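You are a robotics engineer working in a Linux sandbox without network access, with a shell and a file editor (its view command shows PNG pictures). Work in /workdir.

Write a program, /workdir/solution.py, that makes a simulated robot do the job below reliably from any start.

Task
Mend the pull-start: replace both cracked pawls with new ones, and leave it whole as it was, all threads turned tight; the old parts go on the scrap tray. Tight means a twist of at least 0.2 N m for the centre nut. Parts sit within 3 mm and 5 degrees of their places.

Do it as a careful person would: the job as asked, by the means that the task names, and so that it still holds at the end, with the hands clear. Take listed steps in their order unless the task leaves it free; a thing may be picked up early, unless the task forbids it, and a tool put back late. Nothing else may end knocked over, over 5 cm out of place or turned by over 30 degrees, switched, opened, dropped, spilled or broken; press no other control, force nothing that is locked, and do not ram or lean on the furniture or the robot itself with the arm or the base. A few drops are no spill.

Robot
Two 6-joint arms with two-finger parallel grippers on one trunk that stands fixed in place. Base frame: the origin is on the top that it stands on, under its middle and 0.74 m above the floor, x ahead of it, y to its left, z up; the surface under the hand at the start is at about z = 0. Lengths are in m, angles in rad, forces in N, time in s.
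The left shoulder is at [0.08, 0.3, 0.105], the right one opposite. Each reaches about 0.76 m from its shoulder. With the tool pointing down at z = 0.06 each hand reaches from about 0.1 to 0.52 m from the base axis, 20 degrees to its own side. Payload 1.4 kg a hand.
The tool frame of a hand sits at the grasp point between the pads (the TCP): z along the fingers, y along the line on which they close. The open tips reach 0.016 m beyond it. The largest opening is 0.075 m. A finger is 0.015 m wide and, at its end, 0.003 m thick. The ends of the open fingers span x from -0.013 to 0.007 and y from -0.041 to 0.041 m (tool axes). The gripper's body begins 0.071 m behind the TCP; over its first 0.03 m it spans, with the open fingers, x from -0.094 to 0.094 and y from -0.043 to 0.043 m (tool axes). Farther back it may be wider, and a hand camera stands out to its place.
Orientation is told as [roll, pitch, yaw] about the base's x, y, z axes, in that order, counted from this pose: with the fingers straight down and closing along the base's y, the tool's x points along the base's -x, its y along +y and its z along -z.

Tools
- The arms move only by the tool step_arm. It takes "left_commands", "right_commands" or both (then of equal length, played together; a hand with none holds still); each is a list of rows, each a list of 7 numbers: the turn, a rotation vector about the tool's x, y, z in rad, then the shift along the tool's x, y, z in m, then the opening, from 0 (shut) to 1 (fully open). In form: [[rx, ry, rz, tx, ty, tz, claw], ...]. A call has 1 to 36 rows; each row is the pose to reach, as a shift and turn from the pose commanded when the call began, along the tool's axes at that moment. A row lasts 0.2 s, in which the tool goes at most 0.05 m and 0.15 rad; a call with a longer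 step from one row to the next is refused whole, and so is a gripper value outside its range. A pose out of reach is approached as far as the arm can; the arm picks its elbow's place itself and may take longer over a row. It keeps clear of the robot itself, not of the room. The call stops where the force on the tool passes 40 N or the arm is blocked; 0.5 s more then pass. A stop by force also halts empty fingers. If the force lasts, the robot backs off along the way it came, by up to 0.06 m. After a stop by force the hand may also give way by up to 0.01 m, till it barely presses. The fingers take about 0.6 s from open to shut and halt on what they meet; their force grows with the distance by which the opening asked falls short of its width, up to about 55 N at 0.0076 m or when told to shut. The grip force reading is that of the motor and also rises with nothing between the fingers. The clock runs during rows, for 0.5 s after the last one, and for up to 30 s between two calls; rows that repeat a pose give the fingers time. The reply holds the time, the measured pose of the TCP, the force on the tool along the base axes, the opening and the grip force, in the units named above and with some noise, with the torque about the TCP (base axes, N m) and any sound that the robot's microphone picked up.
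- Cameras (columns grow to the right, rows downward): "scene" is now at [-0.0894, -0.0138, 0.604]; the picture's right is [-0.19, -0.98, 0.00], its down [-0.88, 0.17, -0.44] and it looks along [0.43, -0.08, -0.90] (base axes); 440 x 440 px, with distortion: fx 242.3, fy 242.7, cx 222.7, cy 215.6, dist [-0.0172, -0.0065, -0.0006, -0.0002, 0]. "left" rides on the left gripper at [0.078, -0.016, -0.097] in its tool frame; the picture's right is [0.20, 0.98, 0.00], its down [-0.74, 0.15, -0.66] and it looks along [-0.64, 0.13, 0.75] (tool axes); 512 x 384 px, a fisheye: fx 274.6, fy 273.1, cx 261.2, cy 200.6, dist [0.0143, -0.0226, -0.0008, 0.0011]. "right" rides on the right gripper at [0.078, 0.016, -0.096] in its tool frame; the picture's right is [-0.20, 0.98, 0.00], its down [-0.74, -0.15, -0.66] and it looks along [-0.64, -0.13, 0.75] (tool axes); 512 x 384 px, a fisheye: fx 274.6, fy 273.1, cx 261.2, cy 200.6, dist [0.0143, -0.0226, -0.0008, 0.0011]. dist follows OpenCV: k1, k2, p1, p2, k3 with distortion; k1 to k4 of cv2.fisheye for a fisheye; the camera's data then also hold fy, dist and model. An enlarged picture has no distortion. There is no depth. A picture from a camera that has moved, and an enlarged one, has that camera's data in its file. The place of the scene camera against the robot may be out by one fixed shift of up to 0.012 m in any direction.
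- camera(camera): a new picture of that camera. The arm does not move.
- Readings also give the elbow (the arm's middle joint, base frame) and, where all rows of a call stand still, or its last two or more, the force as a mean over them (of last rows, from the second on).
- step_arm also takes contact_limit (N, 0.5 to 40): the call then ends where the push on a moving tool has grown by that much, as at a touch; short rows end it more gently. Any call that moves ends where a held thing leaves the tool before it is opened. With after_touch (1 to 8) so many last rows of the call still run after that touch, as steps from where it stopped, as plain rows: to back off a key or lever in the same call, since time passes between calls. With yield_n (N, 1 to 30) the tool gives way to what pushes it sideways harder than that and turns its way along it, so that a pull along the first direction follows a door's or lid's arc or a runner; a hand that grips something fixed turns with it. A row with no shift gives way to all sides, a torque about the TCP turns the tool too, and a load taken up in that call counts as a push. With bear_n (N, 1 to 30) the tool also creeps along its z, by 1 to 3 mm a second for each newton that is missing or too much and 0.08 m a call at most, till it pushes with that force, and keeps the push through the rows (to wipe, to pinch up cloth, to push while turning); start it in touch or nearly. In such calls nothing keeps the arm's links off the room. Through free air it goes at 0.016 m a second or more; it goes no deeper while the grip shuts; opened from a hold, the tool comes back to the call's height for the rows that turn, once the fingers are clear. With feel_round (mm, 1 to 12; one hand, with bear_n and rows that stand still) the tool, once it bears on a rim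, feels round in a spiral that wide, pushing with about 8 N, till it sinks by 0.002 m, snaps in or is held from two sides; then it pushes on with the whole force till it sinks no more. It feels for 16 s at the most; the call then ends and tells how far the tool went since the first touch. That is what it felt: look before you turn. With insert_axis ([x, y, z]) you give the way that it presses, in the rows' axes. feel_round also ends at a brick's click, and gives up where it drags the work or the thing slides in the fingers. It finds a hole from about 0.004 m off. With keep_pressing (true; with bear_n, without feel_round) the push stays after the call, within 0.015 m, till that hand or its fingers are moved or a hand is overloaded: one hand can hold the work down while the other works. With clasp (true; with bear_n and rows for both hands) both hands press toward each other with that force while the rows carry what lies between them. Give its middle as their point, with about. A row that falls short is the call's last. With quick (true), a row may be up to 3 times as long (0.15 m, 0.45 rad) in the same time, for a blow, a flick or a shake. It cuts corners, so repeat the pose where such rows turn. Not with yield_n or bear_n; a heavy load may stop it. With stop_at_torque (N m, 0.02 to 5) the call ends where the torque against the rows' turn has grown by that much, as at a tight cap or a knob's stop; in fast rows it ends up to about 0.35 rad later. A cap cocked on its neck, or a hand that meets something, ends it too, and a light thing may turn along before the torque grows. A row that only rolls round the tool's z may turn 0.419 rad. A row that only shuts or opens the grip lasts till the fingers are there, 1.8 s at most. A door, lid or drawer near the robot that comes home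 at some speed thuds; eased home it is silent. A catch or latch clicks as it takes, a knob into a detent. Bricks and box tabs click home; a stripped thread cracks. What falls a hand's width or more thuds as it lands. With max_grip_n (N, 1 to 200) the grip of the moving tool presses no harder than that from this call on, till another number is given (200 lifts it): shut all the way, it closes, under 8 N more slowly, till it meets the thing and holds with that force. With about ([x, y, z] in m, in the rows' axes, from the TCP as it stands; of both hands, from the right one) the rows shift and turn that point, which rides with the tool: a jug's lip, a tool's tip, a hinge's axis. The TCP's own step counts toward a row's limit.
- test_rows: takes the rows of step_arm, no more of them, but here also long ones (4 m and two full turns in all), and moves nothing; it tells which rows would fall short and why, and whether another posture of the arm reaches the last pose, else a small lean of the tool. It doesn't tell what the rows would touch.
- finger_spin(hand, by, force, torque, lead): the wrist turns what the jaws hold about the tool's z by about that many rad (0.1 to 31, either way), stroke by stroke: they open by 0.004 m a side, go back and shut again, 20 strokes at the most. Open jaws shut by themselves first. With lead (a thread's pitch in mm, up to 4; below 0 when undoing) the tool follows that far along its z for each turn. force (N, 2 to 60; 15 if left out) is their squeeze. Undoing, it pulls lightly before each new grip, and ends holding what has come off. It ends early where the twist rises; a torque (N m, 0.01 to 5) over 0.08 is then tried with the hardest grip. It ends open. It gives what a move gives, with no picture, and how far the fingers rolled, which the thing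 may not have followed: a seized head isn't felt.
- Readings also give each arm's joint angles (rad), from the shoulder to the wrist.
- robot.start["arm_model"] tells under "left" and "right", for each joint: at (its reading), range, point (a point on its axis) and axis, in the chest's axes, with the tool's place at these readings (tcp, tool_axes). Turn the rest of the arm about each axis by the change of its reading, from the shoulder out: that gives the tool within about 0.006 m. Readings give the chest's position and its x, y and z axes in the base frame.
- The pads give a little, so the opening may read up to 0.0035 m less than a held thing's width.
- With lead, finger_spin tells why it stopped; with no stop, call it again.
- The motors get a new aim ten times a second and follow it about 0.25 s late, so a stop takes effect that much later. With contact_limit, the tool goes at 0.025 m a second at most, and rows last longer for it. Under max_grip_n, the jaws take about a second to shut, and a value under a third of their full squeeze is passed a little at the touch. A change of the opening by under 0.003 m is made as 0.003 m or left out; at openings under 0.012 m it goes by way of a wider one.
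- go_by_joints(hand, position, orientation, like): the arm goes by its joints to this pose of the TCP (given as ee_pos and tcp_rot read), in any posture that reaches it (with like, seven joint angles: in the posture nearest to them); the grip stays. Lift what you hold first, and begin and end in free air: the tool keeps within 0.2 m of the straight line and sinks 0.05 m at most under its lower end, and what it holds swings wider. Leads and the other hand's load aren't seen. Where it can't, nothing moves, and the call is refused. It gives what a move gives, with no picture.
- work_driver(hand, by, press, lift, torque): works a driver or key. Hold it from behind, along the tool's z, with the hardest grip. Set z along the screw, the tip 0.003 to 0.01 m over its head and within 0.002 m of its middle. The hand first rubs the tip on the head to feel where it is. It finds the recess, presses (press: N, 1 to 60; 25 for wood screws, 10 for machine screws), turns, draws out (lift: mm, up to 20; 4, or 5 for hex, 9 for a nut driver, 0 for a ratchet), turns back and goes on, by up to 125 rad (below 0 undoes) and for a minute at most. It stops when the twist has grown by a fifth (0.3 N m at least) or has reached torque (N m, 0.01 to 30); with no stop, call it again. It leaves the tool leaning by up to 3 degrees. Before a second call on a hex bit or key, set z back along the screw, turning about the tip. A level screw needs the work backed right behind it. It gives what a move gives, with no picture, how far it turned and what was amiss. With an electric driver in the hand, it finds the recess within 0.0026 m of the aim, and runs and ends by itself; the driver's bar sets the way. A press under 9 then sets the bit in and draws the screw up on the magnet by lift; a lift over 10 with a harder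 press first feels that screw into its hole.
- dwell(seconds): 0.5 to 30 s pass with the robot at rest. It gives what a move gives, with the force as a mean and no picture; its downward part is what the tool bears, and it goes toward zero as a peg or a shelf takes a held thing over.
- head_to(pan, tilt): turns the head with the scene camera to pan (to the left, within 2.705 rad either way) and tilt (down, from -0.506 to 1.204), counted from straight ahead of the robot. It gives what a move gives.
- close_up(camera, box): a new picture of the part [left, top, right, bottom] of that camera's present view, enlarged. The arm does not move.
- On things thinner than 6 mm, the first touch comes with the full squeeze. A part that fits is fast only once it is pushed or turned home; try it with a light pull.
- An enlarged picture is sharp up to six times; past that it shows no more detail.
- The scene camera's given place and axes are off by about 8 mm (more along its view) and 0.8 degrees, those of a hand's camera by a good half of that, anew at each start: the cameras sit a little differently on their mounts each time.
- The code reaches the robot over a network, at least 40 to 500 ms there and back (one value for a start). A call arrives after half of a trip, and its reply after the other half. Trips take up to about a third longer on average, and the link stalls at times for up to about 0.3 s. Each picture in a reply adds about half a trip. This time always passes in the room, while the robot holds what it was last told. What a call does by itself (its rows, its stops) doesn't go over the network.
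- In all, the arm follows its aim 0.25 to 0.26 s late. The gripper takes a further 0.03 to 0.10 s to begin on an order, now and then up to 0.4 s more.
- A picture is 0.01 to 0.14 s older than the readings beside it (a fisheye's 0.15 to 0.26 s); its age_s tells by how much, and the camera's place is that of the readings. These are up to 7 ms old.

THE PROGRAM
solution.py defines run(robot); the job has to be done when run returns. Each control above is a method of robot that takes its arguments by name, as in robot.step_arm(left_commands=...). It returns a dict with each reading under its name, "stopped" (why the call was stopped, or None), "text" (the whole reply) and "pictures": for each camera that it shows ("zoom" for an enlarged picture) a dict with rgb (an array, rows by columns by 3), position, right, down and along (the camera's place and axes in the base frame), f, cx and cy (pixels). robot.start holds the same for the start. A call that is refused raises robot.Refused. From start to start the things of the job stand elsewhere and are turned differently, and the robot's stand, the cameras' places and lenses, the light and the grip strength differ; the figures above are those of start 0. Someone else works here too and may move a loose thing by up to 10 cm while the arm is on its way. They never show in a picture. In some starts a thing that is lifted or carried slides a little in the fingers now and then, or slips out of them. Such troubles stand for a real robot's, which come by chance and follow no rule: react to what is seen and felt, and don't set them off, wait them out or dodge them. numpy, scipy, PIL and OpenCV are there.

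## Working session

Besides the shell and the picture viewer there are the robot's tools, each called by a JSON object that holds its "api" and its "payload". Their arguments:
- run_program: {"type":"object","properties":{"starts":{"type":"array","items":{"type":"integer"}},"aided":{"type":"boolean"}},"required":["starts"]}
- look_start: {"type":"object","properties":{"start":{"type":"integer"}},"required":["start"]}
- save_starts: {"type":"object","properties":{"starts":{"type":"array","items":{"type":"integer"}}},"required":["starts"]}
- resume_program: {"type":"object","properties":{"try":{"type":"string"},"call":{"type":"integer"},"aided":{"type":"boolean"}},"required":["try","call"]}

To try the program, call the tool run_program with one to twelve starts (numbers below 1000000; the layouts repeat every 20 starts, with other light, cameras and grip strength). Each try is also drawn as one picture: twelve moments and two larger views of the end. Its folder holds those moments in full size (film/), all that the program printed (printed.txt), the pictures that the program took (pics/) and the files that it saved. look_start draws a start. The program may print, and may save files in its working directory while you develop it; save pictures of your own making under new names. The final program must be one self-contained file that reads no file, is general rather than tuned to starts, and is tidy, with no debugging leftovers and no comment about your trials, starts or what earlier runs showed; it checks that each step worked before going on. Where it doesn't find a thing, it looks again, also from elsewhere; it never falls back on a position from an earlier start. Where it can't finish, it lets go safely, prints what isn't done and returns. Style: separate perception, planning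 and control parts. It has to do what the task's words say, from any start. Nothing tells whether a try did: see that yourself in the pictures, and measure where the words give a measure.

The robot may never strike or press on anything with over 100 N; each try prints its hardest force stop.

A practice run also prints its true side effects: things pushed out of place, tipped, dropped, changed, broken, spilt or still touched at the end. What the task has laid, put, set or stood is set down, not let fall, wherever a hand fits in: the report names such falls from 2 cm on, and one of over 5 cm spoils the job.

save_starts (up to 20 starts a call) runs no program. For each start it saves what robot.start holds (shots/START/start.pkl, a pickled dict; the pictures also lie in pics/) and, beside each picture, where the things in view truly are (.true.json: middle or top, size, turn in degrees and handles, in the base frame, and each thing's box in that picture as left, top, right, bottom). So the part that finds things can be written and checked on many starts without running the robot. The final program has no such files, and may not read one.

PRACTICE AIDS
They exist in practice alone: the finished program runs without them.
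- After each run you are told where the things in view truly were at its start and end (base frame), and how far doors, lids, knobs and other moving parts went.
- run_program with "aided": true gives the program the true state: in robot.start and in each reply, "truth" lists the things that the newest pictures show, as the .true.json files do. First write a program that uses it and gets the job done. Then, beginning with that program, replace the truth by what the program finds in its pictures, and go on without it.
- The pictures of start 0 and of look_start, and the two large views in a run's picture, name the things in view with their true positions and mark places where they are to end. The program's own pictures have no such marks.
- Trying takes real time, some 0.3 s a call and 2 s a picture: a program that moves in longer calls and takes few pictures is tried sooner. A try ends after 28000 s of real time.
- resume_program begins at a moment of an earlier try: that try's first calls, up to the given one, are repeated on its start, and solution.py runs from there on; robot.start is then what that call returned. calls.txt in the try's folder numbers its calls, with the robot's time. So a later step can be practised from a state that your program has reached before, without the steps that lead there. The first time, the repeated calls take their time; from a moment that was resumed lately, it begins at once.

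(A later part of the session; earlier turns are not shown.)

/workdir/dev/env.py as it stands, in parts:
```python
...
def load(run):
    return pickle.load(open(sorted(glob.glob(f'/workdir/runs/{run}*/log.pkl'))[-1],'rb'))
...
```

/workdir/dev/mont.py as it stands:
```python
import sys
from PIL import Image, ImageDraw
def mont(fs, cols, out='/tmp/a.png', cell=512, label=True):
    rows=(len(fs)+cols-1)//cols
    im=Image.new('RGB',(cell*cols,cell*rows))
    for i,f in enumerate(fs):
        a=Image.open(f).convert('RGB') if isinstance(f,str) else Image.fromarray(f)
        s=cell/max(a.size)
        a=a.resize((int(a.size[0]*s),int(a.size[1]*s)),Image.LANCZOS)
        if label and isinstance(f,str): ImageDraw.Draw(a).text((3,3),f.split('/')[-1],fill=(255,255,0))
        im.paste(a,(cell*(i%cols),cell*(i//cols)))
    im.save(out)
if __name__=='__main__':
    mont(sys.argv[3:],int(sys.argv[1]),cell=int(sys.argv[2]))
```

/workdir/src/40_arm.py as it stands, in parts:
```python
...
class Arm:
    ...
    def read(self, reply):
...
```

{"api": "run_program", "payload": {"starts": [24,27,29,22,32,37,25,26,36,38,23,28], "aided": true}}

```text
start 24: the program ran to its end; ended at 888 s after 548 calls; force stops 0; side effects: none; picture: runs/012_start24/film.png
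truly, at the start (base frame, m): white pawl middle [0.184, -0.156, 0.012], turned -42.0 degrees; white pawl middle [0.25, -0.149, 0.017], turned 24.0 degrees; pawl retainer middle [0.315, 0.05, 0.059], turned -90.0 degrees; friction washer middle [0.315, 0.05, 0.068], turned -90.0 degrees; centre nut middle [0.315, 0.05, 0.079], turned -90.0 degrees; cracked pawl middle [0.286, 0.036, 0.047], turned -105.0 degrees; cracked pawl middle [0.344, 0.064, 0.047], turned 75.0 degrees; scrap tray middle [0.425, -0.155, 0.024], turned -90.0 degrees; blue t-shirt middle [0.376, -0.467, 0.05], its own corners (two of the hem, then the upper outer ends) [[0.419, -0.368, 0.006], [0.4, -0.4, 0.005], [0.336, -0.37, 0.034], [0.351, -0.37, 0.008]], the middle of its top edge [0.355, -0.525, 0.082], 12% lying open; washing basket middle [0.37, -0.47, 0.045], turned 0.0 degrees; pull-start middle [0.341, 0.05, 0.046], turned -90.0 degrees; pull-start job board middle [0.35, 0.05, 0.005], turned -90.0 degrees; pull-start leaflet middle [0.628, 0.088, 0.133], turned -92.0 degrees
truly, at the end (base frame, m): white pawl middle [0.346, 0.066, 0.047], turned 78.0 degrees; white pawl middle [0.29, 0.035, 0.047], turned -102.0 degrees; pawl retainer middle [0.318, 0.05, 0.059], turned -93.0 degrees; friction washer middle [0.32, 0.087, 0.055], turned -74.0 degrees; centre nut middle [0.318, 0.05, 0.079], turned -30.0 degrees; cracked pawl middle [0.434, -0.186, 0.021], turned -149.0 degrees; cracked pawl middle [0.429, -0.13, 0.021], turned 45.0 degrees; scrap tray middle [0.425, -0.155, 0.024], turned -90.0 degrees; blue t-shirt middle [0.376, -0.467, 0.05], its own corners (two of the hem, then the upper outer ends) [[0.419, -0.368, 0.006], [0.4, -0.4, 0.005], [0.336, -0.37, 0.034], [0.351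, -0.37, 0.008]], the middle of its top edge [0.355, -0.525, 0.082], 12% lying open; washing basket middle [0.37, -0.47, 0.045], turned 0.0 degrees; pull-start middle [0.344, 0.052, 0.046], turned -87.0 degrees; pull-start job board middle [0.35, 0.05, 0.005], turned -90.0 degrees; pull-start leaflet middle [0.628, 0.088, 0.133], turned -92.0 degrees
The washer slipped out of the left hand.
Both pawls are replaced and the nut is tight.

start 27: the program ran to its end; ended at 393 s after 234 calls; force stops 0; side effects: none; picture: runs/012_start27/film.png
truly, at the start (base frame, m): white pawl middle [0.132, -0.112, 0.012], turned 172.0 degrees; white pawl middle [0.179, -0.073, 0.017], turned 10.0 degrees; pawl retainer middle [0.265, 0.1, 0.059], turned -90.0 degrees; friction washer middle [0.265, 0.1, 0.068], turned -90.0 degrees; centre nut middle [0.265, 0.1, 0.079], turned -90.0 degrees; cracked pawl middle [0.236, 0.086, 0.047], turned -105.0 degrees; cracked pawl middle [0.294, 0.114, 0.047], turned 75.0 degrees; scrap tray middle [0.356, -0.103, 0.024], turned -66.0 degrees; blue t-shirt middle [0.326, -0.417, 0.05], its own corners (two of the hem, then the upper outer ends) [[0.369, -0.318, 0.006], [0.35, -0.35, 0.005], [0.286, -0.32, 0.034], [0.301, -0.32, 0.008]], the middle of its top edge [0.305, -0.475, 0.082], 12% lying open; washing basket middle [0.32, -0.42, 0.045], turned 0.0 degrees; pull-start job board middle [0.3, 0.1, 0.005], turned -90.0 degrees; pull-start middle [0.291, 0.1, 0.046], turned -90.0 degrees; pull-start leaflet middle [0.578, 0.094, 0.133], turned -93.0 degrees
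truly, at the end (base frame, m): white pawl middle [0.079, -0.037, 0.007], turned 89.0 degrees; white pawl middle [0.295, 0.116, 0.047], turned 76.0 degrees; pawl retainer middle [0.344, 0.235, 0.017], turned -30.0 degrees; friction washer middle [0.254, 0.31, 0.014], turned -31.0 degrees; centre nut middle [0.285, 0.265, 0.018], turned -35.0 degrees; cracked pawl middle [0.345, -0.079, 0.021], turned -66.0 degrees; cracked pawl middle [0.367, -0.125, 0.021], turned 114.0 degrees; scrap tray middle [0.356, -0.103, 0.024], turned -66.0 degrees; blue t-shirt middle [0.326, -0.417, 0.05], its own corners (two of the hem, then the upper outer ends) [[0.369, -0.318, 0.006], [0.35, -0.35, 0.005], [0.286, -0.32, 0.034], [0.301, -0.32, 0.008]], the middle of its top edge [0.305, -0.475, 0.082], 12% lying open; washing basket middle [0.32, -0.42, 0.045], turned 0.0 degrees; pull-start middle [0.292, 0.102, 0.046], turned -89.0 degrees; pull-start job board middle [0.3, 0.1, 0.005], turned -90.0 degrees; pull-start leaflet middle [0.578, 0.094, 0.133], turned -93.0 degrees
Could not fit the second new pawl: no hand has room and reach for the new pawl.
Not done: fit the second new pawl; fit the retainer; fit the washer; start the nut; run the nut down; tighten the nut.

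start 29: the program ran to its end; ended at 293 s after 195 calls; force stops 0; side effects: none; picture: runs/012_start29/film.png
truly, at the start (base frame, m): white pawl middle [0.299, -0.076, 0.017], turned -77.0 degrees; white pawl middle [0.184, -0.105, 0.013], turned -2.0 degrees; pawl retainer middle [0.315, 0.1, 0.059], turned -90.0 degrees; friction washer middle [0.315, 0.1, 0.068], turned -90.0 degrees; centre nut middle [0.315, 0.1, 0.079], turned -90.0 degrees; cracked pawl middle [0.286, 0.086, 0.047], turned -105.0 degrees; cracked pawl middle [0.344, 0.114, 0.047], turned 75.0 degrees; scrap tray middle [0.461, -0.087, 0.024], turned -95.0 degrees; blue t-shirt middle [0.376, -0.417, 0.05], its own corners (two of the hem, then the upper outer ends) [[0.419, -0.318, 0.006], [0.4, -0.35, 0.005], [0.336, -0.32, 0.034], [0.351, -0.32, 0.008]], the middle of its top edge [0.355, -0.475, 0.082], 12% lying open; washing basket middle [0.37, -0.42, 0.045], turned 0.0 degrees; pull-start middle [0.341, 0.1, 0.046], turned -90.0 degrees; pull-start job board middle [0.35, 0.1, 0.005], turned -90.0 degrees; pull-start leaflet middle [0.63, 0.1, 0.133], turned -90.0 degrees
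truly, at the end (base frame, m): white pawl middle [0.299, -0.076, 0.017], turned -77.0 degrees; white pawl middle [0.184, -0.105, 0.013], turned -2.0 degrees; pawl retainer middle [0.247, 0.324, 0.017], turned -22.0 degrees; friction washer middle [0.366, 0.31, 0.014], turned -89.0 degrees; centre nut middle [0.296, 0.309, 0.018], turned -39.0 degrees; cracked pawl middle [0.464, -0.06, 0.021], turned -140.0 degrees; cracked pawl middle [0.458, -0.11, 0.021], turned 130.0 degrees; scrap tray middle [0.461, -0.087, 0.024], turned -95.0 degrees; blue t-shirt middle [0.376, -0.417, 0.05], its own corners (two of the hem, then the upper outer ends) [[0.419, -0.318, 0.006], [0.4, -0.35, 0.005], [0.336, -0.32, 0.034], [0.351, -0.32, 0.008]], the middle of its top edge [0.355, -0.475, 0.082], 12% lying open; washing basket middle [0.37, -0.42, 0.045], turned 0.0 degrees; pull-start middle [0.346, 0.106, 0.046], turned -75.0 degrees; pull-start job board middle [0.35, 0.1, 0.005], turned -90.0 degrees; pull-start leaflet middle [0.63, 0.1, 0.133], turned -90.0 degrees
Could not fit the first new pawl: no hand has room and reach for the new pawl.
Not done: fit the first new pawl; fit the second new pawl; fit the retainer; fit the washer; start the nut; run the nut down; tighten the nut.

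start 22: the program ran to its end; ended at 720 s after 391 calls; force stops 0; side effects: none; picture: runs/012_start22/film.png
truly, at the start (base frame, m): white pawl middle [0.16, -0.026, 0.017], turned -49.0 degrees; white pawl middle [0.166, -0.073, 0.017], turned 176.0 degrees; pawl retainer middle [0.265, 0.15, 0.059], turned -90.0 degrees; friction washer middle [0.265, 0.15, 0.068], turned -90.0 degrees; centre nut middle [0.265, 0.15, 0.079], turned -90.0 degrees; cracked pawl middle [0.236, 0.136, 0.047], turned -105.0 degrees; cracked pawl middle [0.294, 0.164, 0.047], turned 75.0 degrees; scrap tray middle [0.382, -0.046, 0.024], turned 45.0 degrees; blue t-shirt middle [0.326, -0.367, 0.05], its own corners (two of the hem, then the upper outer ends) [[0.369, -0.268, 0.006], [0.35, -0.3, 0.005], [0.286, -0.27, 0.035], [0.301, -0.27, 0.008]], the middle of its top edge [0.304, -0.426, 0.082], 12% lying open; washing basket middle [0.32, -0.37, 0.045], turned 0.0 degrees; pull-start job board middle [0.3, 0.15, 0.005], turned -90.0 degrees; pull-start middle [0.291, 0.15, 0.046], turned -90.0 degrees; pull-start leaflet middle [0.584, 0.147, 0.133], turned -92.0 degrees
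truly, at the end (base frame, m): white pawl middle [0.299, 0.156, 0.047], turned 64.0 degrees; white pawl middle [0.237, 0.14, 0.047], turned -116.0 degrees; pawl retainer middle [0.268, 0.148, 0.059], turned -57.0 degrees; friction washer middle [0.268, 0.147, 0.068], turned -101.0 degrees; centre nut middle [0.268, 0.148, 0.079], turned -76.0 degrees; cracked pawl middle [0.399, -0.028, 0.021], turned -135.0 degrees; cracked pawl middle [0.365, -0.064, 0.021], turned -46.0 degrees; scrap tray middle [0.382, -0.046, 0.024], turned 45.0 degrees; blue t-shirt middle [0.326, -0.367, 0.05], its own corners (two of the hem, then the upper outer ends) [[0.369, -0.268, 0.006], [0.35, -0.3, 0.005], [0.286, -0.27, 0.034], [0.301, -0.27, 0.008]], the middle of its top edge [0.304, -0.425, 0.082], 12% lying open; washing basket middle [0.32, -0.37, 0.045], turned 0.0 degrees; pull-start middle [0.294, 0.143, 0.046], turned -101.0 degrees; pull-start job board middle [0.3, 0.15, 0.005], turned -90.0 degrees; pull-start leaflet middle [0.584, 0.147, 0.133], turned -92.0 degrees
The retainer slipped out of the left hand.
Both pawls are replaced and the nut is tight.

start 32: the program ran to its end; ended at 836 s after 472 calls; force stops 0; side effects: none; picture: runs/012_start32/film.png
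truly, at the start (base frame, m): white pawl middle [0.221, -0.083, 0.017], turned 48.0 degrees; white pawl middle [0.325, -0.046, 0.017], turned 97.0 degrees; pawl retainer middle [0.315, 0.15, 0.059], turned -90.0 degrees; friction washer middle [0.315, 0.15, 0.068], turned -90.0 degrees; centre nut middle [0.315, 0.15, 0.079], turned -90.0 degrees; cracked pawl middle [0.286, 0.136, 0.047], turned -105.0 degrees; cracked pawl middle [0.344, 0.164, 0.047], turned 75.0 degrees; scrap tray middle [0.425, -0.055, 0.024], turned -90.0 degrees; blue t-shirt middle [0.376, -0.367, 0.049], its own corners (two of the hem, then the upper outer ends) [[0.419, -0.268, 0.006], [0.4, -0.3, 0.005], [0.336, -0.27, 0.035], [0.351, -0.27, 0.008]], the middle of its top edge [0.354, -0.426, 0.082], 12% lying open; washing basket middle [0.37, -0.37, 0.045], turned 0.0 degrees; pull-start middle [0.341, 0.15, 0.046], turned -90.0 degrees; pull-start job board middle [0.35, 0.15, 0.005], turned -90.0 degrees; pull-start leaflet middle [0.633, 0.134, 0.133], turned -92.0 degrees
truly, at the end (base frame, m): white pawl middle [0.357, 0.169, 0.047], turned 67.0 degrees; white pawl middle [0.296, 0.149, 0.047], turned -113.0 degrees; pawl retainer middle [0.326, 0.159, 0.059], turned -90.0 degrees; friction washer middle [0.327, 0.159, 0.068], turned -94.0 degrees; centre nut middle [0.327, 0.159, 0.079], turned -72.0 degrees; cracked pawl middle [0.425, -0.027, 0.021], turned -135.0 degrees; cracked pawl middle [0.423, -0.081, 0.021], turned 135.0 degrees; scrap tray middle [0.424, -0.055, 0.024], turned -90.0 degrees; blue t-shirt middle [0.376, -0.367, 0.05], its own corners (two of the hem, then the upper outer ends) [[0.419, -0.268, 0.006], [0.4, -0.3, 0.005], [0.336, -0.27, 0.034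], [0.351, -0.27, 0.008]], the middle of its top edge [0.354, -0.426, 0.082], 12% lying open; washing basket middle [0.37, -0.37, 0.045], turned 0.0 degrees; pull-start middle [0.352, 0.155, 0.046], turned -97.0 degrees; pull-start job board middle [0.35, 0.15, 0.005], turned -90.0 degrees; pull-start leaflet middle [0.633, 0.134, 0.133], turned -92.0 degrees
Both pawls are replaced and the nut is tight.

start 37: the program ran to its end; ended at 997 s after 490 calls; force stops 0; side effects: none; picture: runs/012_start37/film.png
truly, at the start (base frame, m): white pawl middle [0.117, -0.009, 0.006], turned 71.0 degrees; white pawl middle [0.212, -0.189, 0.017], turned 65.0 degrees; pawl retainer middle [0.315, 0.05, 0.059], turned -90.0 degrees; centre nut middle [0.315, 0.05, 0.079], turned -90.0 degrees; cracked pawl middle [0.286, 0.036, 0.047], turned -105.0 degrees; cracked pawl middle [0.344, 0.064, 0.047], turned 75.0 degrees; scrap tray middle [0.439, -0.14, 0.024], turned -37.0 degrees; blue t-shirt middle [0.376, -0.467, 0.05], its own corners (two of the hem, then the upper outer ends) [[0.419, -0.368, 0.006], [0.4, -0.4, 0.005], [0.336, -0.37, 0.034], [0.351, -0.37, 0.008]], the middle of its top edge [0.355, -0.525, 0.082], 12% lying open; washing basket middle [0.37, -0.47, 0.045], turned 0.0 degrees; pull-start middle [0.341, 0.05, 0.046], turned -90.0 degrees; pull-start job board middle [0.35, 0.05, 0.005], turned -90.0 degrees; pull-start leaflet middle [0.634, 0.05, 0.133], turned -91.0 degrees
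truly, at the end (base frame, m): white pawl middle [0.297, 0.033, 0.047], turned -114.0 degrees; white pawl middle [0.358, 0.052, 0.047], turned 67.0 degrees; pawl retainer middle [0.328, 0.042, 0.059], turned -97.0 degrees; friction washer middle [0.328, 0.042, 0.068], turned -95.0 degrees; centre nut middle [0.328, 0.043, 0.079], turned -60.0 degrees; cracked pawl middle [0.459, -0.155, 0.021], turned -173.0 degrees; cracked pawl middle [0.419, -0.126, 0.021], turned 98.0 degrees; scrap tray middle [0.439, -0.14, 0.024], turned -37.0 degrees; blue t-shirt middle [0.376, -0.467, 0.05], its own corners (two of the hem, then the upper outer ends) [[0.419, -0.368, 0.006], [0.4, -0.4, 0.005], [0.336, -0.37, 0.034], [0.351, -0.37, 0.008]], the middle of its top edge [0.355, -0.525, 0.082], 12% lying open; washing basket middle [0.37, -0.47, 0.045], turned 0.0 degrees; pull-start middle [0.353, 0.039, 0.046], turned -98.0 degrees; pull-start job board middle [0.35, 0.05, 0.005], turned -90.0 degrees; pull-start leaflet middle [0.634, 0.05, 0.133], turned -91.0 degrees
Both pawls are replaced and the nut is tight.

start 25: the program ran to its end; ended at 752 s after 411 calls; force stops 0; side effects: none; picture: runs/012_start25/film.png
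truly, at the start (base frame, m): white pawl middle [0.241, -0.171, 0.017], turned -127.0 degrees; white pawl middle [0.28, -0.134, 0.017], turned -90.0 degrees; pawl retainer middle [0.265, 0.05, 0.059], turned -90.0 degrees; centre nut middle [0.265, 0.05, 0.079], turned -90.0 degrees; cracked pawl middle [0.236, 0.036, 0.047], turned -105.0 degrees; cracked pawl middle [0.294, 0.064, 0.047], turned 75.0 degrees; scrap tray middle [0.375, -0.155, 0.024], turned -90.0 degrees; blue t-shirt middle [0.326, -0.467, 0.05], its own corners (two of the hem, then the upper outer ends) [[0.369, -0.368, 0.006], [0.35, -0.4, 0.005], [0.286, -0.37, 0.034], [0.301, -0.37, 0.008]], the middle of its top edge [0.305, -0.525, 0.082], 12% lying open; washing basket middle [0.32, -0.47, 0.045], turned 0.0 degrees; pull-start job board middle [0.3, 0.05, 0.005], turned -90.0 degrees; pull-start middle [0.291, 0.05, 0.046], turned -90.0 degrees; pull-start leaflet middle [0.58, 0.049, 0.133], turned -91.0 degrees
truly, at the end (base frame, m): white pawl middle [0.307, 0.058, 0.047], turned 71.0 degrees; white pawl middle [0.248, 0.034, 0.047], turned -108.0 degrees; pawl retainer middle [0.278, 0.046, 0.059], turned -93.0 degrees; friction washer middle [0.278, 0.047, 0.068], turned -95.0 degrees; centre nut middle [0.278, 0.046, 0.079], turned -61.0 degrees; cracked pawl middle [0.375, -0.131, 0.021], turned -135.0 degrees; cracked pawl middle [0.374, -0.179, 0.021], turned 0.0 degrees; scrap tray middle [0.375, -0.155, 0.024], turned -90.0 degrees; blue t-shirt middle [0.326, -0.467, 0.05], its own corners (two of the hem, then the upper outer ends) [[0.369, -0.368, 0.006], [0.35, -0.4, 0.005], [0.286, -0.37, 0.034], [0.301, -0.37, 0.008]], the middle of its top edge [0.305, -0.525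, 0.082], 12% lying open; washing basket middle [0.32, -0.47, 0.045], turned 0.0 degrees; pull-start middle [0.304, 0.045, 0.046], turned -93.0 degrees; pull-start job board middle [0.3, 0.05, 0.005], turned -90.0 degrees; pull-start leaflet middle [0.58, 0.049, 0.133], turned -91.0 degrees
Both pawls are replaced and the nut is tight.

start 26: the program ran to its end; ended at 819 s after 437 calls; force stops 0; side effects: none; picture: runs/012_start26/film.png
truly, at the start (base frame, m): white pawl middle [0.149, -0.035, 0.017], turned 131.0 degrees; white pawl middle [0.305, -0.105, 0.017], turned 125.0 degrees; pawl retainer middle [0.265, 0.1, 0.059], turned -90.0 degrees; centre nut middle [0.265, 0.1, 0.079], turned -90.0 degrees; cracked pawl middle [0.236, 0.086, 0.047], turned -105.0 degrees; cracked pawl middle [0.294, 0.114, 0.047], turned 75.0 degrees; scrap tray middle [0.394, -0.098, 0.024], turned -80.0 degrees; blue t-shirt middle [0.326, -0.417, 0.05], its own corners (two of the hem, then the upper outer ends) [[0.369, -0.318, 0.006], [0.35, -0.35, 0.005], [0.286, -0.32, 0.034], [0.301, -0.32, 0.008]], the middle of its top edge [0.305, -0.475, 0.082], 12% lying open; washing basket middle [0.32, -0.42, 0.045], turned 0.0 degrees; pull-start job board middle [0.3, 0.1, 0.005], turned -90.0 degrees; pull-start middle [0.291, 0.1, 0.046], turned -90.0 degrees; pull-start leaflet middle [0.573, 0.065, 0.133], turned -89.0 degrees
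truly, at the end (base frame, m): white pawl middle [0.304, 0.11, 0.047], turned 67.0 degrees; white pawl middle [0.243, 0.09, 0.047], turned -112.0 degrees; pawl retainer middle [0.274, 0.1, 0.059], turned -97.0 degrees; friction washer middle [0.274, 0.1, 0.068], turned -95.0 degrees; centre nut middle [0.274, 0.1, 0.079], turned -61.0 degrees; cracked pawl middle [0.398, -0.123, 0.021], turned -171.0 degrees; cracked pawl middle [0.386, -0.074, 0.021], turned 144.0 degrees; scrap tray middle [0.394, -0.098, 0.024], turned -80.0 degrees; blue t-shirt middle [0.326, -0.417, 0.05], its own corners (two of the hem, then the upper outer ends) [[0.369, -0.318, 0.006], [0.35, -0.35, 0.005], [0.286, -0.32, 0.034], [0.301, -0.32, 0.008]], the middle of its top edge [0.305, -0.475, 0.082], 12% lying open; washing basket middle [0.32, -0.42, 0.045], turned 0.0 degrees; pull-start middle [0.299, 0.097, 0.046], turned -98.0 degrees; pull-start job board middle [0.3, 0.1, 0.005], turned -90.0 degrees; pull-start leaflet middle [0.573, 0.065, 0.133], turned -89.0 degrees
Both pawls are replaced and the nut is tight.

start 36: the program ran to its end; ended at 717 s after 413 calls; force stops 0; side effects: none; picture: runs/012_start36/film.png
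truly, at the start (base frame, m): white pawl middle [0.204, -0.075, 0.017], turned 26.0 degrees; white pawl middle [0.062, -0.088, 0.006], turned -65.0 degrees; pawl retainer middle [0.265, 0.1, 0.059], turned -90.0 degrees; centre nut middle [0.265, 0.1, 0.079], turned -90.0 degrees; cracked pawl middle [0.236, 0.086, 0.047], turned -105.0 degrees; cracked pawl middle [0.294, 0.114, 0.047], turned 75.0 degrees; scrap tray middle [0.375, -0.105, 0.024], turned -90.0 degrees; blue t-shirt middle [0.326, -0.417, 0.05], its own corners (two of the hem, then the upper outer ends) [[0.369, -0.318, 0.006], [0.35, -0.35, 0.005], [0.286, -0.32, 0.034], [0.301, -0.32, 0.008]], the middle of its top edge [0.305, -0.475, 0.082], 12% lying open; washing basket middle [0.32, -0.42, 0.045], turned 0.0 degrees; pull-start job board middle [0.3, 0.1, 0.005], turned -90.0 degrees; pull-start middle [0.291, 0.1, 0.046], turned -90.0 degrees; pull-start leaflet middle [0.575, 0.069, 0.133], turned -88.0 degrees
truly, at the end (base frame, m): white pawl middle [0.301, 0.109, 0.047], turned 66.0 degrees; white pawl middle [0.24, 0.09, 0.047], turned -114.0 degrees; pawl retainer middle [0.27, 0.099, 0.059], turned -99.0 degrees; friction washer middle [0.27, 0.099, 0.068], turned -99.0 degrees; centre nut middle [0.27, 0.1, 0.079], turned 169.0 degrees; cracked pawl middle [0.374, -0.078, 0.021], turned -135.0 degrees; cracked pawl middle [0.372, -0.128, 0.021], turned 134.0 degrees; scrap tray middle [0.375, -0.105, 0.024], turned -90.0 degrees; blue t-shirt middle [0.326, -0.417, 0.05], its own corners (two of the hem, then the upper outer ends) [[0.369, -0.318, 0.006], [0.35, -0.35, 0.005], [0.286, -0.32, 0.034], [0.301, -0.32, 0.008]], the middle of its top edge [0.305, -0.475, 0.082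], 12% lying open; washing basket middle [0.32, -0.42, 0.045], turned 0.0 degrees; pull-start middle [0.296, 0.095, 0.046], turned -99.0 degrees; pull-start job board middle [0.3, 0.1, 0.005], turned -90.0 degrees; pull-start leaflet middle [0.575, 0.069, 0.133], turned -88.0 degrees
Both pawls are replaced and the nut is tight.

start 38: the program ran to its end; ended at 604 s after 411 calls; force stops 0; side effects: none; picture: runs/012_start38/film.png
truly, at the start (base frame, m): white pawl middle [0.178, -0.033, 0.017], turned 178.0 degrees; white pawl middle [0.169, 0.004, 0.017], turned -160.0 degrees; pawl retainer middle [0.265, 0.15, 0.059], turned -90.0 degrees; friction washer middle [0.265, 0.15, 0.068], turned -90.0 degrees; centre nut middle [0.265, 0.15, 0.079], turned -90.0 degrees; cracked pawl middle [0.236, 0.136, 0.047], turned -105.0 degrees; cracked pawl middle [0.294, 0.164, 0.047], turned 75.0 degrees; scrap tray middle [0.335, -0.066, 0.024], turned -111.0 degrees; blue t-shirt middle [0.326, -0.367, 0.05], its own corners (two of the hem, then the upper outer ends) [[0.369, -0.268, 0.006], [0.35, -0.3, 0.005], [0.286, -0.27, 0.035], [0.301, -0.27, 0.008]], the middle of its top edge [0.304, -0.426, 0.082], 12% lying open; washing basket middle [0.32, -0.37, 0.045], turned 0.0 degrees; pull-start job board middle [0.3, 0.15, 0.005], turned -90.0 degrees; pull-start middle [0.291, 0.15, 0.046], turned -90.0 degrees; pull-start leaflet middle [0.58, 0.15, 0.133], turned -90.0 degrees
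truly, at the end (base frame, m): white pawl middle [0.236, 0.143, 0.047], turned -113.0 degrees; white pawl middle [0.297, 0.163, 0.047], turned 67.0 degrees; pawl retainer middle [0.267, 0.153, 0.059], turned -97.0 degrees; friction washer middle [0.266, 0.153, 0.068], turned -98.0 degrees; centre nut middle [0.267, 0.153, 0.079], turned -72.0 degrees; cracked pawl middle [0.344, -0.045, 0.021], turned -67.0 degrees; cracked pawl middle [0.324, -0.091, 0.021], turned 114.0 degrees; scrap tray middle [0.335, -0.066, 0.024], turned -111.0 degrees; blue t-shirt middle [0.326, -0.367, 0.05], its own corners (two of the hem, then the upper outer ends) [[0.369, -0.268, 0.006], [0.35, -0.3, 0.005], [0.286, -0.27, 0.034], [0.301, -0.27, 0.008]], the middle of its top edge [0.305, -0.426, 0.082], 12% lying open; washing basket middle [0.32, -0.37, 0.045], turned 0.0 degrees; pull-start middle [0.293, 0.149, 0.046], turned -98.0 degrees; pull-start job board middle [0.3, 0.15, 0.005], turned -90.0 degrees; pull-start leaflet middle [0.58, 0.15, 0.133], turned -90.0 degrees
Both pawls are replaced and the nut is tight.

start 23: the program ran to its end; ended at 727 s after 427 calls; force stops 0; side effects: none; picture: runs/012_start23/film.png
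truly, at the start (base frame, m): white pawl middle [0.308, -0.179, 0.017], turned -21.0 degrees; white pawl middle [0.211, -0.153, 0.017], turned 78.0 degrees; pawl retainer middle [0.315, 0.05, 0.059], turned -90.0 degrees; friction washer middle [0.315, 0.05, 0.068], turned -90.0 degrees; centre nut middle [0.315, 0.05, 0.079], turned -90.0 degrees; cracked pawl middle [0.286, 0.036, 0.047], turned -105.0 degrees; cracked pawl middle [0.344, 0.064, 0.047], turned 75.0 degrees; scrap tray middle [0.411, -0.147, 0.024], turned 95.0 degrees; blue t-shirt middle [0.376, -0.467, 0.05], its own corners (two of the hem, then the upper outer ends) [[0.419, -0.368, 0.006], [0.4, -0.4, 0.005], [0.336, -0.37, 0.034], [0.351, -0.37, 0.008]], the middle of its top edge [0.355, -0.525, 0.082], 12% lying open; washing basket middle [0.37, -0.47, 0.045], turned 0.0 degrees; pull-start middle [0.341, 0.05, 0.046], turned -90.0 degrees; pull-start job board middle [0.35, 0.05, 0.005], turned -90.0 degrees; pull-start leaflet middle [0.638, 0.019, 0.133], turned -90.0 degrees
truly, at the end (base frame, m): white pawl middle [0.35, 0.057, 0.047], turned 65.0 degrees; white pawl middle [0.289, 0.04, 0.047], turned -115.0 degrees; pawl retainer middle [0.32, 0.048, 0.059], turned -99.0 degrees; friction washer middle [0.32, 0.048, 0.068], turned -99.0 degrees; centre nut middle [0.32, 0.048, 0.079], turned -69.0 degrees; cracked pawl middle [0.414, -0.172, 0.021], turned -175.0 degrees; cracked pawl middle [0.409, -0.122, 0.021], turned -85.0 degrees; scrap tray middle [0.411, -0.147, 0.024], turned 95.0 degrees; blue t-shirt middle [0.376, -0.467, 0.05], its own corners (two of the hem, then the upper outer ends) [[0.419, -0.368, 0.006], [0.4, -0.4, 0.005], [0.336, -0.37, 0.034], [0.351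, -0.37, 0.008]], the middle of its top edge [0.355, -0.525, 0.082], 12% lying open; washing basket middle [0.37, -0.47, 0.045], turned 0.0 degrees; pull-start middle [0.345, 0.043, 0.046], turned -101.0 degrees; pull-start job board middle [0.35, 0.05, 0.005], turned -90.0 degrees
Both pawls are replaced and the nut is tight.

start 28: the program ran to its end; ended at 274 s after 198 calls; force stops 0; side effects: none; picture: runs/012_start28/film.png
truly, at the start (base frame, m): white pawl middle [0.148, -0.127, 0.017], turned -46.0 degrees; white pawl middle [0.238, -0.058, 0.017], turned 12.0 degrees; pawl retainer middle [0.265, 0.1, 0.059], turned -90.0 degrees; centre nut middle [0.265, 0.1, 0.079], turned -90.0 degrees; cracked pawl middle [0.236, 0.086, 0.047], turned -105.0 degrees; cracked pawl middle [0.294, 0.114, 0.047], turned 75.0 degrees; scrap tray middle [0.363, -0.094, 0.024], turned 142.0 degrees; blue t-shirt middle [0.326, -0.417, 0.05], its own corners (two of the hem, then the upper outer ends) [[0.369, -0.318, 0.006], [0.35, -0.35, 0.005], [0.286, -0.32, 0.034], [0.301, -0.32, 0.008]], the middle of its top edge [0.305, -0.475, 0.082], 12% lying open; washing basket middle [0.32, -0.42, 0.045], turned 0.0 degrees; pull-start job board middle [0.3, 0.1, 0.005], turned -90.0 degrees; pull-start middle [0.291, 0.1, 0.046], turned -90.0 degrees; pull-start leaflet middle [0.577, 0.066, 0.133], turned -90.0 degrees
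truly, at the end (base frame, m): white pawl middle [0.148, -0.127, 0.017], turned -46.0 degrees; white pawl middle [0.243, -0.064, 0.017], turned 60.0 degrees; pawl retainer middle [0.224, 0.294, 0.017], turned -29.0 degrees; friction washer middle [0.315, 0.309, 0.014], turned -28.0 degrees; centre nut middle [0.287, 0.263, 0.018], turned -26.0 degrees; cracked pawl middle [0.343, -0.078, 0.021], turned -38.0 degrees; cracked pawl middle [0.383, -0.109, 0.021], turned 142.0 degrees; scrap tray middle [0.363, -0.094, 0.024], turned 142.0 degrees; blue t-shirt middle [0.326, -0.417, 0.05], its own corners (two of the hem, then the upper outer ends) [[0.369, -0.318, 0.006], [0.35, -0.35, 0.005], [0.286, -0.32, 0.034], [0.301, -0.32, 0.008]], the middle of its top edge [0.305, -0.475, 0.082], 12% lying open; washing basket middle [0.32, -0.42, 0.045], turned 0.0 degrees; pull-start middle [0.295, 0.108, 0.046], turned -74.0 degrees; pull-start job board middle [0.3, 0.1, 0.005], turned -90.0 degrees; pull-start leaflet middle [0.577, 0.066, 0.133], turned -90.0 degrees
Could not fit the first new pawl: no hand has room and reach for the new pawl.
Not done: fit the first new pawl; fit the second new pawl; fit the retainer; fit the washer; start the nut; run the nut down; tighten the nut.
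```

```bash
cd /workdir; f() { cut -c1-135 runs/012_start$1/notes.txt | grep -v "^rim\|   home\|   spin\|floor"; }; echo "### 24"; f 24 | sed -n '/STEP 10/,/STEP 12/p'; for s in 27 29 28; do echo "### $s"; f $s | grep "^head new"; f $s | sed -n '/STEP 7/,$p' | grep -v "^  File\|^    \|^Traceb" | head -40; done
```

```text
### 24
== STEP 10 fit the washer call 372 t 591.6 14:44:50
leg washer left 0.23 True [ -3.93  -9.48 -44.88] [  9.92 301.81  48.01  65.  ]
locate washer [0.02 0.   0.   0.44 0.35 0.22] 1.0
grip washer 26.5 [-0.03 -0.13  0.12 -0.21  0.15 -0.9 ]
TEXT 378 stopped in row 13 (left hand): the held thing left the tool; the commanded pose is now the measured one []
HINDERED a part slipped out
== STEP 11 start the nut call 379 t 605.5 14:45:10
leg nut left 0.23 True [ -3.93  -9.48 -44.88] [  9.92 301.81  48.01  79.5 ]
locate nut [-0.25 -0.14  0.   -0.    0.44  0.06] 0.99
grip nut 27.1 [-0.18 -0.14 -0.11 -0.73  0.59 -0.39]
held nut 2 [ 0.32 -0.8  -0.    0.97  0.21 -0.14] 1.0
   lower 1.0 [-0.9  1.1 -1.8]
seated nut True [ 0.08  0.26  0.02  0.7  -0.05 -1.65] [-0.9  1.1 -1.8]
locate nut [-0.03 -0.12 -0.   -0.4   0.05 -0.72] 0.98
== STEP 12 run the nut down call 398 t 631.3 14:45:59
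### 27
head new pawl [ -0.03  -0.1   10.58 173.73 -64.07  10.98] 0.82
head new pawl [ -34.14  -13.55  170.41  130.09 -102.85    7.06] 0.94
head new pawl [  0.     0.   -89.24 190.96 -79.    11.01] 0.17
head new pawl [ -0.    -0.    90.63 219.7  -78.57  11.  ] 0.28
head new pawl [-11.84  -3.85  88.8  145.16  87.65   8.04] 0.41
head new pawl [  1.73  18.01  83.95 146.84 126.83   8.68] 0.37
head new pawl [ -34.59    0.61 -100.44  143.13  107.27   12.55] 0.44
head new pawl [ -0.81   9.67 -84.3  442.83 -13.79  10.7 ] 0.36
head new pawl [-21.56  23.95 -88.51 472.03 -18.61   1.2 ] 0.57
head new pawl [  0.01  -0.2   76.64 287.48 126.05  41.14] 0.62
head new pawl [-15.3   74.66 162.55 109.84 369.58   0.34] 0.52
head new pawl [  3.18 -11.48 -90.65 174.37 300.72   5.94] 0.4
head new pawl [ 43.48  36.03  94.07 355.52 280.03  11.25] 0.58
head new pawl [-28.56 -10.31 -97.08  71.71 -29.95  -1.82] 0.6
head new pawl [ -8.32  37.75 -68.71 184.86 -65.15   7.81] 0.31
head new pawl [  0.03  -0.01  94.11 148.32 124.67  11.  ] 0.2
head new pawl [ -0.     0.    90.55 147.98  90.79  10.99] 0.21
head new pawl [  0.01  -0.23  76.71 287.74 127.86  41.15] 0.62
head new pawl [-47.49  -8.5    3.3   97.62 381.62  -5.67] 0.52
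head new pawl [-16.69  72.21 162.49 111.26 378.53   2.62] 0.54
head new pawl [   0.      0.   -179.41  271.46  386.51   11.01] 0.22
head new pawl [  9.03  26.46 -79.97  72.62 -29.98  -3.44] 0.57
head new pawl [-32.98  17.34 -94.85 186.04 -64.1    6.36] 0.36
head new pawl [  9.53  10.35  89.96 148.05  85.78   8.89] 0.38
head new pawl [-23.31  -4.05 -95.26  72.18 -32.93  -2.07] 0.54
head new pawl [ -0.01   0.02  90.5  149.93 121.47  10.99] 0.23
head new pawl [-42.57  45.31 -89.6  186.44 120.63  34.42] 0.34
head new pawl [-22.39  24.3  -88.86 474.11 -17.05  -0.26] 0.55
head new pawl [  0.02  -0.16  76.69 288.36 124.73  41.14] 0.62
head new pawl [ -0.01  -0.01   8.14  86.15 360.35  -0.  ] 0.27
head new pawl [-15.93  76.27 160.48 105.96 361.06   0.7 ] 0.49
head new pawl [  0.1  -28.9   88.4  131.39 401.83  10.01] 0.43
head new pawl [ -2.78 -30.77  87.2  133.71 434.27  10.5 ] 0.48
head new pawl [  0.01  -0.02  90.56 357.39 244.94  11.01] 0.28
head new pawl [ 42.98  36.85  92.23 354.2  260.05  14.56] 0.6
== STEP 7 fit the first new pawl call 150 t 283.7 14:34:23
leg new pawl left 0.2 True [ 0. 10.  0.] [ 76.67 288.1  126.28  41.  ]
locate new pawl [ 0.02 -0.18 -0.11  0.95  0.1   0.56] 0.99
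grip new pawl 12.3 [ 0.07  0.04 -0.15  0.17  0.5  -0.15]
held new pawl 2 [ 0.02 -0.15 -0.61 -0.88 -0.05  0.35] 1.0
   lower 0.1 [-0.9  0.8 -0.5]
   lower 2.9 [-0.1  0.7  1.8]
seated new pawl True [ 0.03 -0.36 -0.11 -1.38 -0.17  0.13] [-0.1  0.7  1.8]
locate new pawl [ 0.   -0.34 -0.03 -0.12 -0.32  0.71] 0.99
== STEP 8 fit the second new pawl call 167 t 315.1 14:35:26
leg new pawl left 0.16 True [0. 0. 0.] [-103.53  231.18   97.09   41.  ]
locate new pawl [-32.91 -16.73 171.38  15.91  13.04   1.27] 0.0
locate new pawl [ 79.36  26.48 131.76  -7.81  -5.72 -10.45] 0.28
LOST new pawl
head new pawl [  0.     0.   -89.24 190.96 -79.    11.01] 0.17
head new pawl [ -0.    -0.    90.63 219.7  -78.57  11.  ] 0.28
head new pawl [-11.84  -3.85  88.8  145.16  87.65   8.04] 0.41
head new pawl [  1.73  18.01  83.95 146.84 126.83   8.68] 0.37
head new pawl [ -34.59    0.61 -100.44  143.13  107.27   12.55] 0.44
head new pawl [ -0.81   9.67 -84.3  442.83 -13.79  10.7 ] 0.36
head new pawl [-21.56  23.95 -88.51 472.03 -18.61   1.2 ] 0.57
head new pawl [  0.01  -0.2   76.64 287.48 126.05  41.14] 0.62
head new pawl [-15.3   74.66 162.55 109.84 369.58   0.34] 0.52
head new pawl [  3.18 -11.48 -90.65 174.37 300.72   5.94] 0.4
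head new pawl [ 43.48  36.03  94.07 355.52 280.03  11.25] 0.58
head new pawl [-28.56 -10.31 -97.08  71.71 -29.95  -1.82] 0.6
head new pawl [ -8.32  37.75 -68.71 184.86 -65.15   7.81] 0.31
head new pawl [  0.03  -0.01  94.11 148.32 124.67  11.  ] 0.2
head new pawl [ -0.     0.    90.55 147.98  90.79  10.99] 0.21
head new pawl [  0.01  -0.23  76.71 287.74 127.86  41.15] 0.62
head new pawl [-47.49  -8.5    3.3   97.62 381.62  -5.67] 0.52
head new pawl [-16.69  72.21 162.49 111.26 378.53   2.62] 0.54
head new pawl [   0.      0.   -179.41  271.46  386.51   11.01] 0.22
head new pawl [  9.03  26.46 -79.97  72.62 -29.98  -3.44] 0.57
head new pawl [-32.98  17.34 -94.85 186.04 -64.1    6.36] 0.36
head new pawl [  9.53  10.35  89.96 148.05  85.78   8.89] 0.38
head new pawl [-23.31  -4.05 -95.26  72.18 -32.93  -2.07] 0.54
head new pawl [ -0.01   0.02  90.5  149.93 121.47  10.99] 0.23
head new pawl [-42.57  45.31 -89.6  186.44 120.63  34.42] 0.34
head new pawl [-22.39  24.3  -88.86 474.11 -17.05  -0.26] 0.55
### 29
head new pawl [  0.1   -0.23 -76.88 292.4  -82.24  11.03] 0.93
head new pawl [   0.84  -11.52   -3.54  176.83 -111.13    6.82] 0.77
== STEP 7 fit the first new pawl call 194 t 284.0 14:34:10
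<run_path>.Trouble: no hand has room and reach for the new pawl

== END call 195 t 292.9 14:34:24
### 28
head new pawl [ -0.01  -0.13  11.65 231.95 -63.7   11.  ] 0.91
head new pawl [  -0.06   -0.14  -46.98  141.17 -132.14   11.09] 1.0
== STEP 7 fit the first new pawl call 158 t 218.0 14:31:12
leg new pawl right 0.01 True [  0. -10.   0.] [ 90.82 289.75 115.68  41.  ]
fingers right [-0.03  0.09 -0.23  0.22  2.9   2.26] 0.79
fingers right [-0.07  0.03  0.07 -0.03  0.17 -0.21] 0.71
fingers right [-0.05  0.1   0.04  0.08  0.04  0.07] 0.9
fingers right [-0.02 -0.04 -0.   -0.07  0.11 -0.23] 0.74
fingers right [-0.08  0.04 -0.12  0.12 -0.03 -0.23] 0.87
fingers right [ 0.22  0.2   0.21 -0.22  0.18 -0.03] 0.79
locate new pawl [-0.22 -0.02 -0.62 -2.17 -0.35  1.3 ] 0.98
grip new pawl 12.2 [-0.2  -0.19  0.35 -1.4   0.2  -1.42]
   lower 2.5 [0.7 0.6 2.4]
down new pawl 2.5 [0.7 0.6 2.4]
locate new pawl [-0.02  0.01 -0.08 -0.46 -0.33  1.39] 0.91
<run_path>.Trouble: no hand has room and reach for the new pawl

== END call 198 t 274.0 14:33:01
```

```bash
cd /workdir; for s in 28 29; do echo "### $s"; sed -n '/STEP 1 /,/STEP 2 /p' runs/012_start$s/notes.txt | grep "nut at\|^roll\|pull" | cut -c1-120; done; for s in 22 23 24 25 26 27 32 36 37 38; do echo -n "$s: "; sed -n '/STEP 1 /,/STEP 2 /p' runs/012_start$s/notes.txt | grep "nut at" | tail -1 | sed 's/.*housing//' | tr '\n' ' ';  sed -n '/STEP 12 /,/STEP 13 /p' runs/012_start$s/notes.txt | grep "nut at" | sed -n '1p;$p' | sed 's/.*housing//' | tr '\n' ' '; grep askew runs/012_start$s/notes.txt | tr '\n' ' '; echo; done
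```

```text
### 28
   nut at [-0.24  0.33  0.48  0.43 71.88] 72.0 0.99 housing [0. 0. 0.]
   nut at [-0.21  0.23  0.28  0.34 71.57] 71.94 0.93 housing [0. 0. 0.]
roll -115 115 True at 114 F [2.3 0.7 1.7] M [-0.13  0.    0.  ] 26.2 None
   nut at [-0.2   0.18  0.4   0.27 72.42] 72.56 0.94 housing [2.34 1.14 1.66]
roll -115 115 True at 115 F [ 2.  -0.7  2.8] M [ 0.13  0.15 -0.08] 26.7 None
   nut at [-0.16  0.23  0.4   0.26 73.27] 73.29 0.93 housing [2.44 1.42 1.48]
roll -115 115 True at 115 F [ 1.3 -1.2  1.1] M [ 0.04  0.05 -0.07] 26.7 None
   nut at [-0.15  0.19  0.36  0.28 73.97] 74.08 0.92 housing [4.33 1.64 0.99]
roll -115 115 True at 115 F [-0.6 -0.5  0. ] M [ 0.1   0.16 -0.04] 26.2 None
   nut at [-0.13  0.18  0.36  0.32 74.76] 74.82 0.94 housing [4.67 1.73 1.34]
roll -115 115 True at 115 F [1.1 0.1 2.1] M [-0.03  0.05 -0.04] 27.0 None
   nut at [-0.09  0.12  0.18  0.25 75.67] 75.59 0.88 housing [5.47 2.82 1.8 ]
roll -115 115 True at 115 F [ 1.9 -0.7  0.1] M [-0.06 -0.1  -0.04] 26.5 None
   nut at [-0.14  0.22  0.45  0.28 76.42] 76.43 0.96 housing [6.5  3.06 0.94]
roll -115 115 True at 114 F [1.5 0.  0.5] M [-0.08 -0.13 -0.03] 26.2 None
   pull 0.4 [ 0.7 -0.1 -5.3]
   nut at [-0.12  0.23  0.57 -0.06 77.12] 77.23 0.96 housing [6.66 3.09 1.42]
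roll -115 115 True at 115 F [ 3.7 -0.8  1.2] M [ 0.05  0.32 -0.05] 27.0 None
   pull 0.6 [ 0.4 -0.2 -5.6]
   nut at [-0.12  0.17  0.41  0.25 77.81] 77.97 0.91 housing [15.76  6.07  1.89]
roll -115 115 True at 115 F [ 1.3 -0.2  1.4] M [-0.14  0.06 -0.03] 26.2 None
   pull 0.6 [ 0.4  0.2 -3.9]
   nut at [-0.04  0.21  0.43  0.28 78.67] 78.69 0.99 housing [16.43  5.95  2.06]
roll -115 115 True at 115 F [ 2.  -0.7  2.8] M [ 0.05  0.06 -0.02] 26.7 None
   pull 2.7 [ 0.3  1.3 -1.7]
### 29
   nut at [-0.24  0.29  0.38  0.34 72.07] 72.0 1.0 housing [0. 0. 0.]
   nut at [-0.11  0.21  0.31  0.25 71.76] 72.03 0.97 housing [0. 0. 0.]
roll -115 115 True at 114 F [2.3 0.  0.8] M [-0.04 -0.13 -0.08] 26.6 None
   nut at [-0.14  0.19  0.44  0.33 72.59] 72.69 0.92 housing [2.43 1.02 1.17]
roll -115 115 True at 115 F [ 1.9 -0.9  1.3] M [ 0.01  0.05 -0.07] 26.3 None
   nut at [-0.13  0.15  0.49  0.33 73.71] 73.44 0.9 housing [2.32 0.72 1.62]
roll -115 115 True at 115 F [ 2.5 -0.5  1.6] M [ 0.07  0.05 -0.09] 27.0 None
   nut at [-0.12  0.2   0.53  0.35 74.25] 74.37 0.92 housing [5.24 1.28 0.48]
roll -115 115 True at 115 F [ 2.1 -0.1  2.8] M [ 0.06 -0.07 -0.04] 26.6 None
   nut at [-0.01  0.09  0.04 -0.06 74.94] 75.11 0.92 housing [5.37 1.63 0.63]
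roll -115 115 True at 115 F [ 2.4 -1.7  1.8] M [ 0.06  0.01 -0.05] 25.9 None
   nut at [-0.1   0.17  0.41  0.3  75.59] 75.82 0.85 housing [ 7.28  2.02 -0.8 ]
roll -115 115 True at 114 F [ 0.8 -0.6  1.4] M [-0.07 -0.17 -0.06] 27.0 None
   nut at [-0.12  0.15  0.48  0.44 76.41] 76.51 0.89 housing [ 7.46  2.4  -0.83]
roll -115 115 True at 114 F [ 2.  -1.2  0.9] M [-0.01 -0.12 -0.06] 26.3 None
   pull 0.6 [-1.3  0.6 -5. ]
   nut at [ 0.1  -0.01  0.04 -0.2  77.45] 77.26 0.92 housing [7.79 2.91 0.82]
roll -115 115 True at 115 F [ 2.7 -0.3  1.5] M [-0.06 -0.14 -0.07] 25.9 None
   pull 0.5 [ 0.6  0.5 -4.2]
   nut at [-0.11  0.13  0.49  0.45 78.47] 78.15 0.9 housing [7.88 2.72 0.6 ]
roll -115 115 True at 115 F [ 3.4 -1.6  0.9] M [ 0.01  0.04 -0.05] 27.0 None
   pull 0.5 [-1.2 -0.3 -4.5]
   nut at [-0.07  0.18  0.52  0.31 78.85] 79.11 0.83 housing [14.71  5.96 -0.25]
roll -115 115 True at 115 F [ 2.6 -1.1  1.1] M [-0.01  0.02 -0.03] 26.6 None
   pull 2.3 [ 0.   0.3 -0.5]
22:  [1.   0.21 2.9 ]  [ 0.9  -0.48  2.42]  [-1.72 -4.43  0.6 ] askew -11.1 
23:  [1.51 0.99 1.14]  [1.47 0.48 0.27]  [-2.42 -1.01 -0.56] askew -10.6 
24:  [10.24 -0.07  1.21]  [10.1   0.18  0.09]  [ 6.93  0.78 -1.71] askew 5.0 
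25:  [ 7.69  4.63 -2.03]  [ 7.4   2.77 -2.95]  [ 6.39  2.7  -3.99] askew -3.5 
26:  [5.25 3.62 0.55]  [4.94 1.74 0.18]  [1.19 2.46 0.69] askew -7.6 
27:  [1.03 1.49 2.43] 
32:  [13.68  3.97 11.05]  [13.51  4.18 10.23]  [ 2.76  2.6  10.35] askew -7.4 
36:  [1.54 0.51 1.45]  [ 1.63 -0.44  0.84]  [ 0.21 -2.45 -0.4 ] askew -9.1 
37:  [4.19 3.2  1.93]  [4.86 0.04 0.6 ]  [-16.49   1.63  -6.77] askew -21.9 askew -7.7 
38:  [2.59 0.1  4.06]  [ 2.49 -0.6   2.99]  [-0.33 -2.5   3.58] askew -7.9 
```

```bash
cd /workdir; cat > /tmp/t.py <<'E'
exec(open('/workdir/dev/env.py').read())
for run,name in (('012_start27','white'),('012_start24','washer'),('012_start22','retainer')):
    log=load(run)['log']; last={}
    print(run)
    for e in log:
        if e['kind']=='note' and e['text'].startswith(('== STEP','TEXT','HIND','LOST')) and (last or 1): step=e['text'][:90]
        if e['kind']=='truth':
            ts=[t for t in e['truth'] if name in t['name'] and (name!='white' or t['centre'][1]<0 and t['centre'][0]<0.15)]
            for t in ts:
                key=(tuple(np.round(np.array(t['centre'])/0.02)),t.get('tilt',0)//10)
                if key!=last.get('k'): print('  ',e['call'],t['centre'],t['yaw'],t.get('tilt'),t.get('foot_top_z'),step); last['k']=key
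E
python3 /tmp/t.py | cut -c1-170 | tail -32
```

```text
012_start27
   1 [0.132, -0.112, 0.012] 172.0 25 [-0.002, 0.027] == STEP 0 find the parts call 0 t 0 14:23:58
   168 [0.09, -0.066, 0.007] 90.0 90 [0.0, 0.013] == STEP 8 fit the second new pawl call 167 t 315.1 14:35:26
   169 [0.079, -0.037, 0.007] 89.0 90 [0.0, 0.013] == STEP 8 fit the second new pawl call 167 t 315.1 14:35:26
012_start24
   1 [0.315, 0.05, 0.068] -90.0 0 [0.065, 0.072] == STEP 0 find the parts call 0 t 0 14:24:37
   30 [0.316, 0.051, 0.068] -88.0 0 [0.065, 0.072] == STEP 1 undo the centre nut call 10 t 5.3 14:24:58
   43 [0.316, 0.05, 0.068] -86.0 0 [0.065, 0.072] == STEP 1 undo the centre nut call 10 t 5.3 14:24:58
   106 [0.314, 0.051, 0.092] -80.0 0 [0.089, 0.096] == STEP 3 take the washer off call 99 t 147.0 14:30:17
   108 [0.305, 0.26, 0.045] -29.0 0 [0.041, 0.048] == STEP 3 take the washer off call 99 t 147.0 14:30:17
   109 [0.305, 0.26, 0.014] -29.0 0 [0.01, 0.018] == STEP 3 take the washer off call 99 t 147.0 14:30:17
   378 [0.313, 0.087, 0.055] -67.0 42 [0.04, 0.069] TEXT 378 stopped in row 13 (left hand): the held thing left the tool; the commanded pose i
012_start22
   1 [0.265, 0.15, 0.059] -90.0 0 [0.053, 0.065] == STEP 0 find the parts call 0 t 0 14:22:43
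   114 [0.264, 0.151, 0.093] -89.0 0 [0.087, 0.099] == STEP 4 take the retainer off call 108 t 190.9 14:31:02
   116 [0.24, 0.375, 0.044] -31.0 1 [0.037, 0.05] == STEP 4 take the retainer off call 108 t 190.9 14:31:02
   117 [0.239, 0.373, 0.017] -30.0 0 [0.011, 0.023] == STEP 4 take the retainer off call 108 t 190.9 14:31:02
   216 [0.253, 0.275, 0.017] -45.0 0 [0.011, 0.023] TEXT 216 stopped in row 10 (left hand): the held thing left the tool; the commanded pose i
   232 [0.265, 0.152, 0.095] -44.0 0 [0.089, 0.101] LOST retainer
   235 [0.265, 0.152, 0.089] -44.0 1 [0.083, 0.096] LOST retainer
   241 [0.264, 0.152, 0.059] -44.0 0 [0.053, 0.065] LOST retainer
   381 [0.265, 0.149, 0.059] -53.0 0 [0.053, 0.065] == STEP 13 tighten the nut call 335 t 604.5 14:45:35
```

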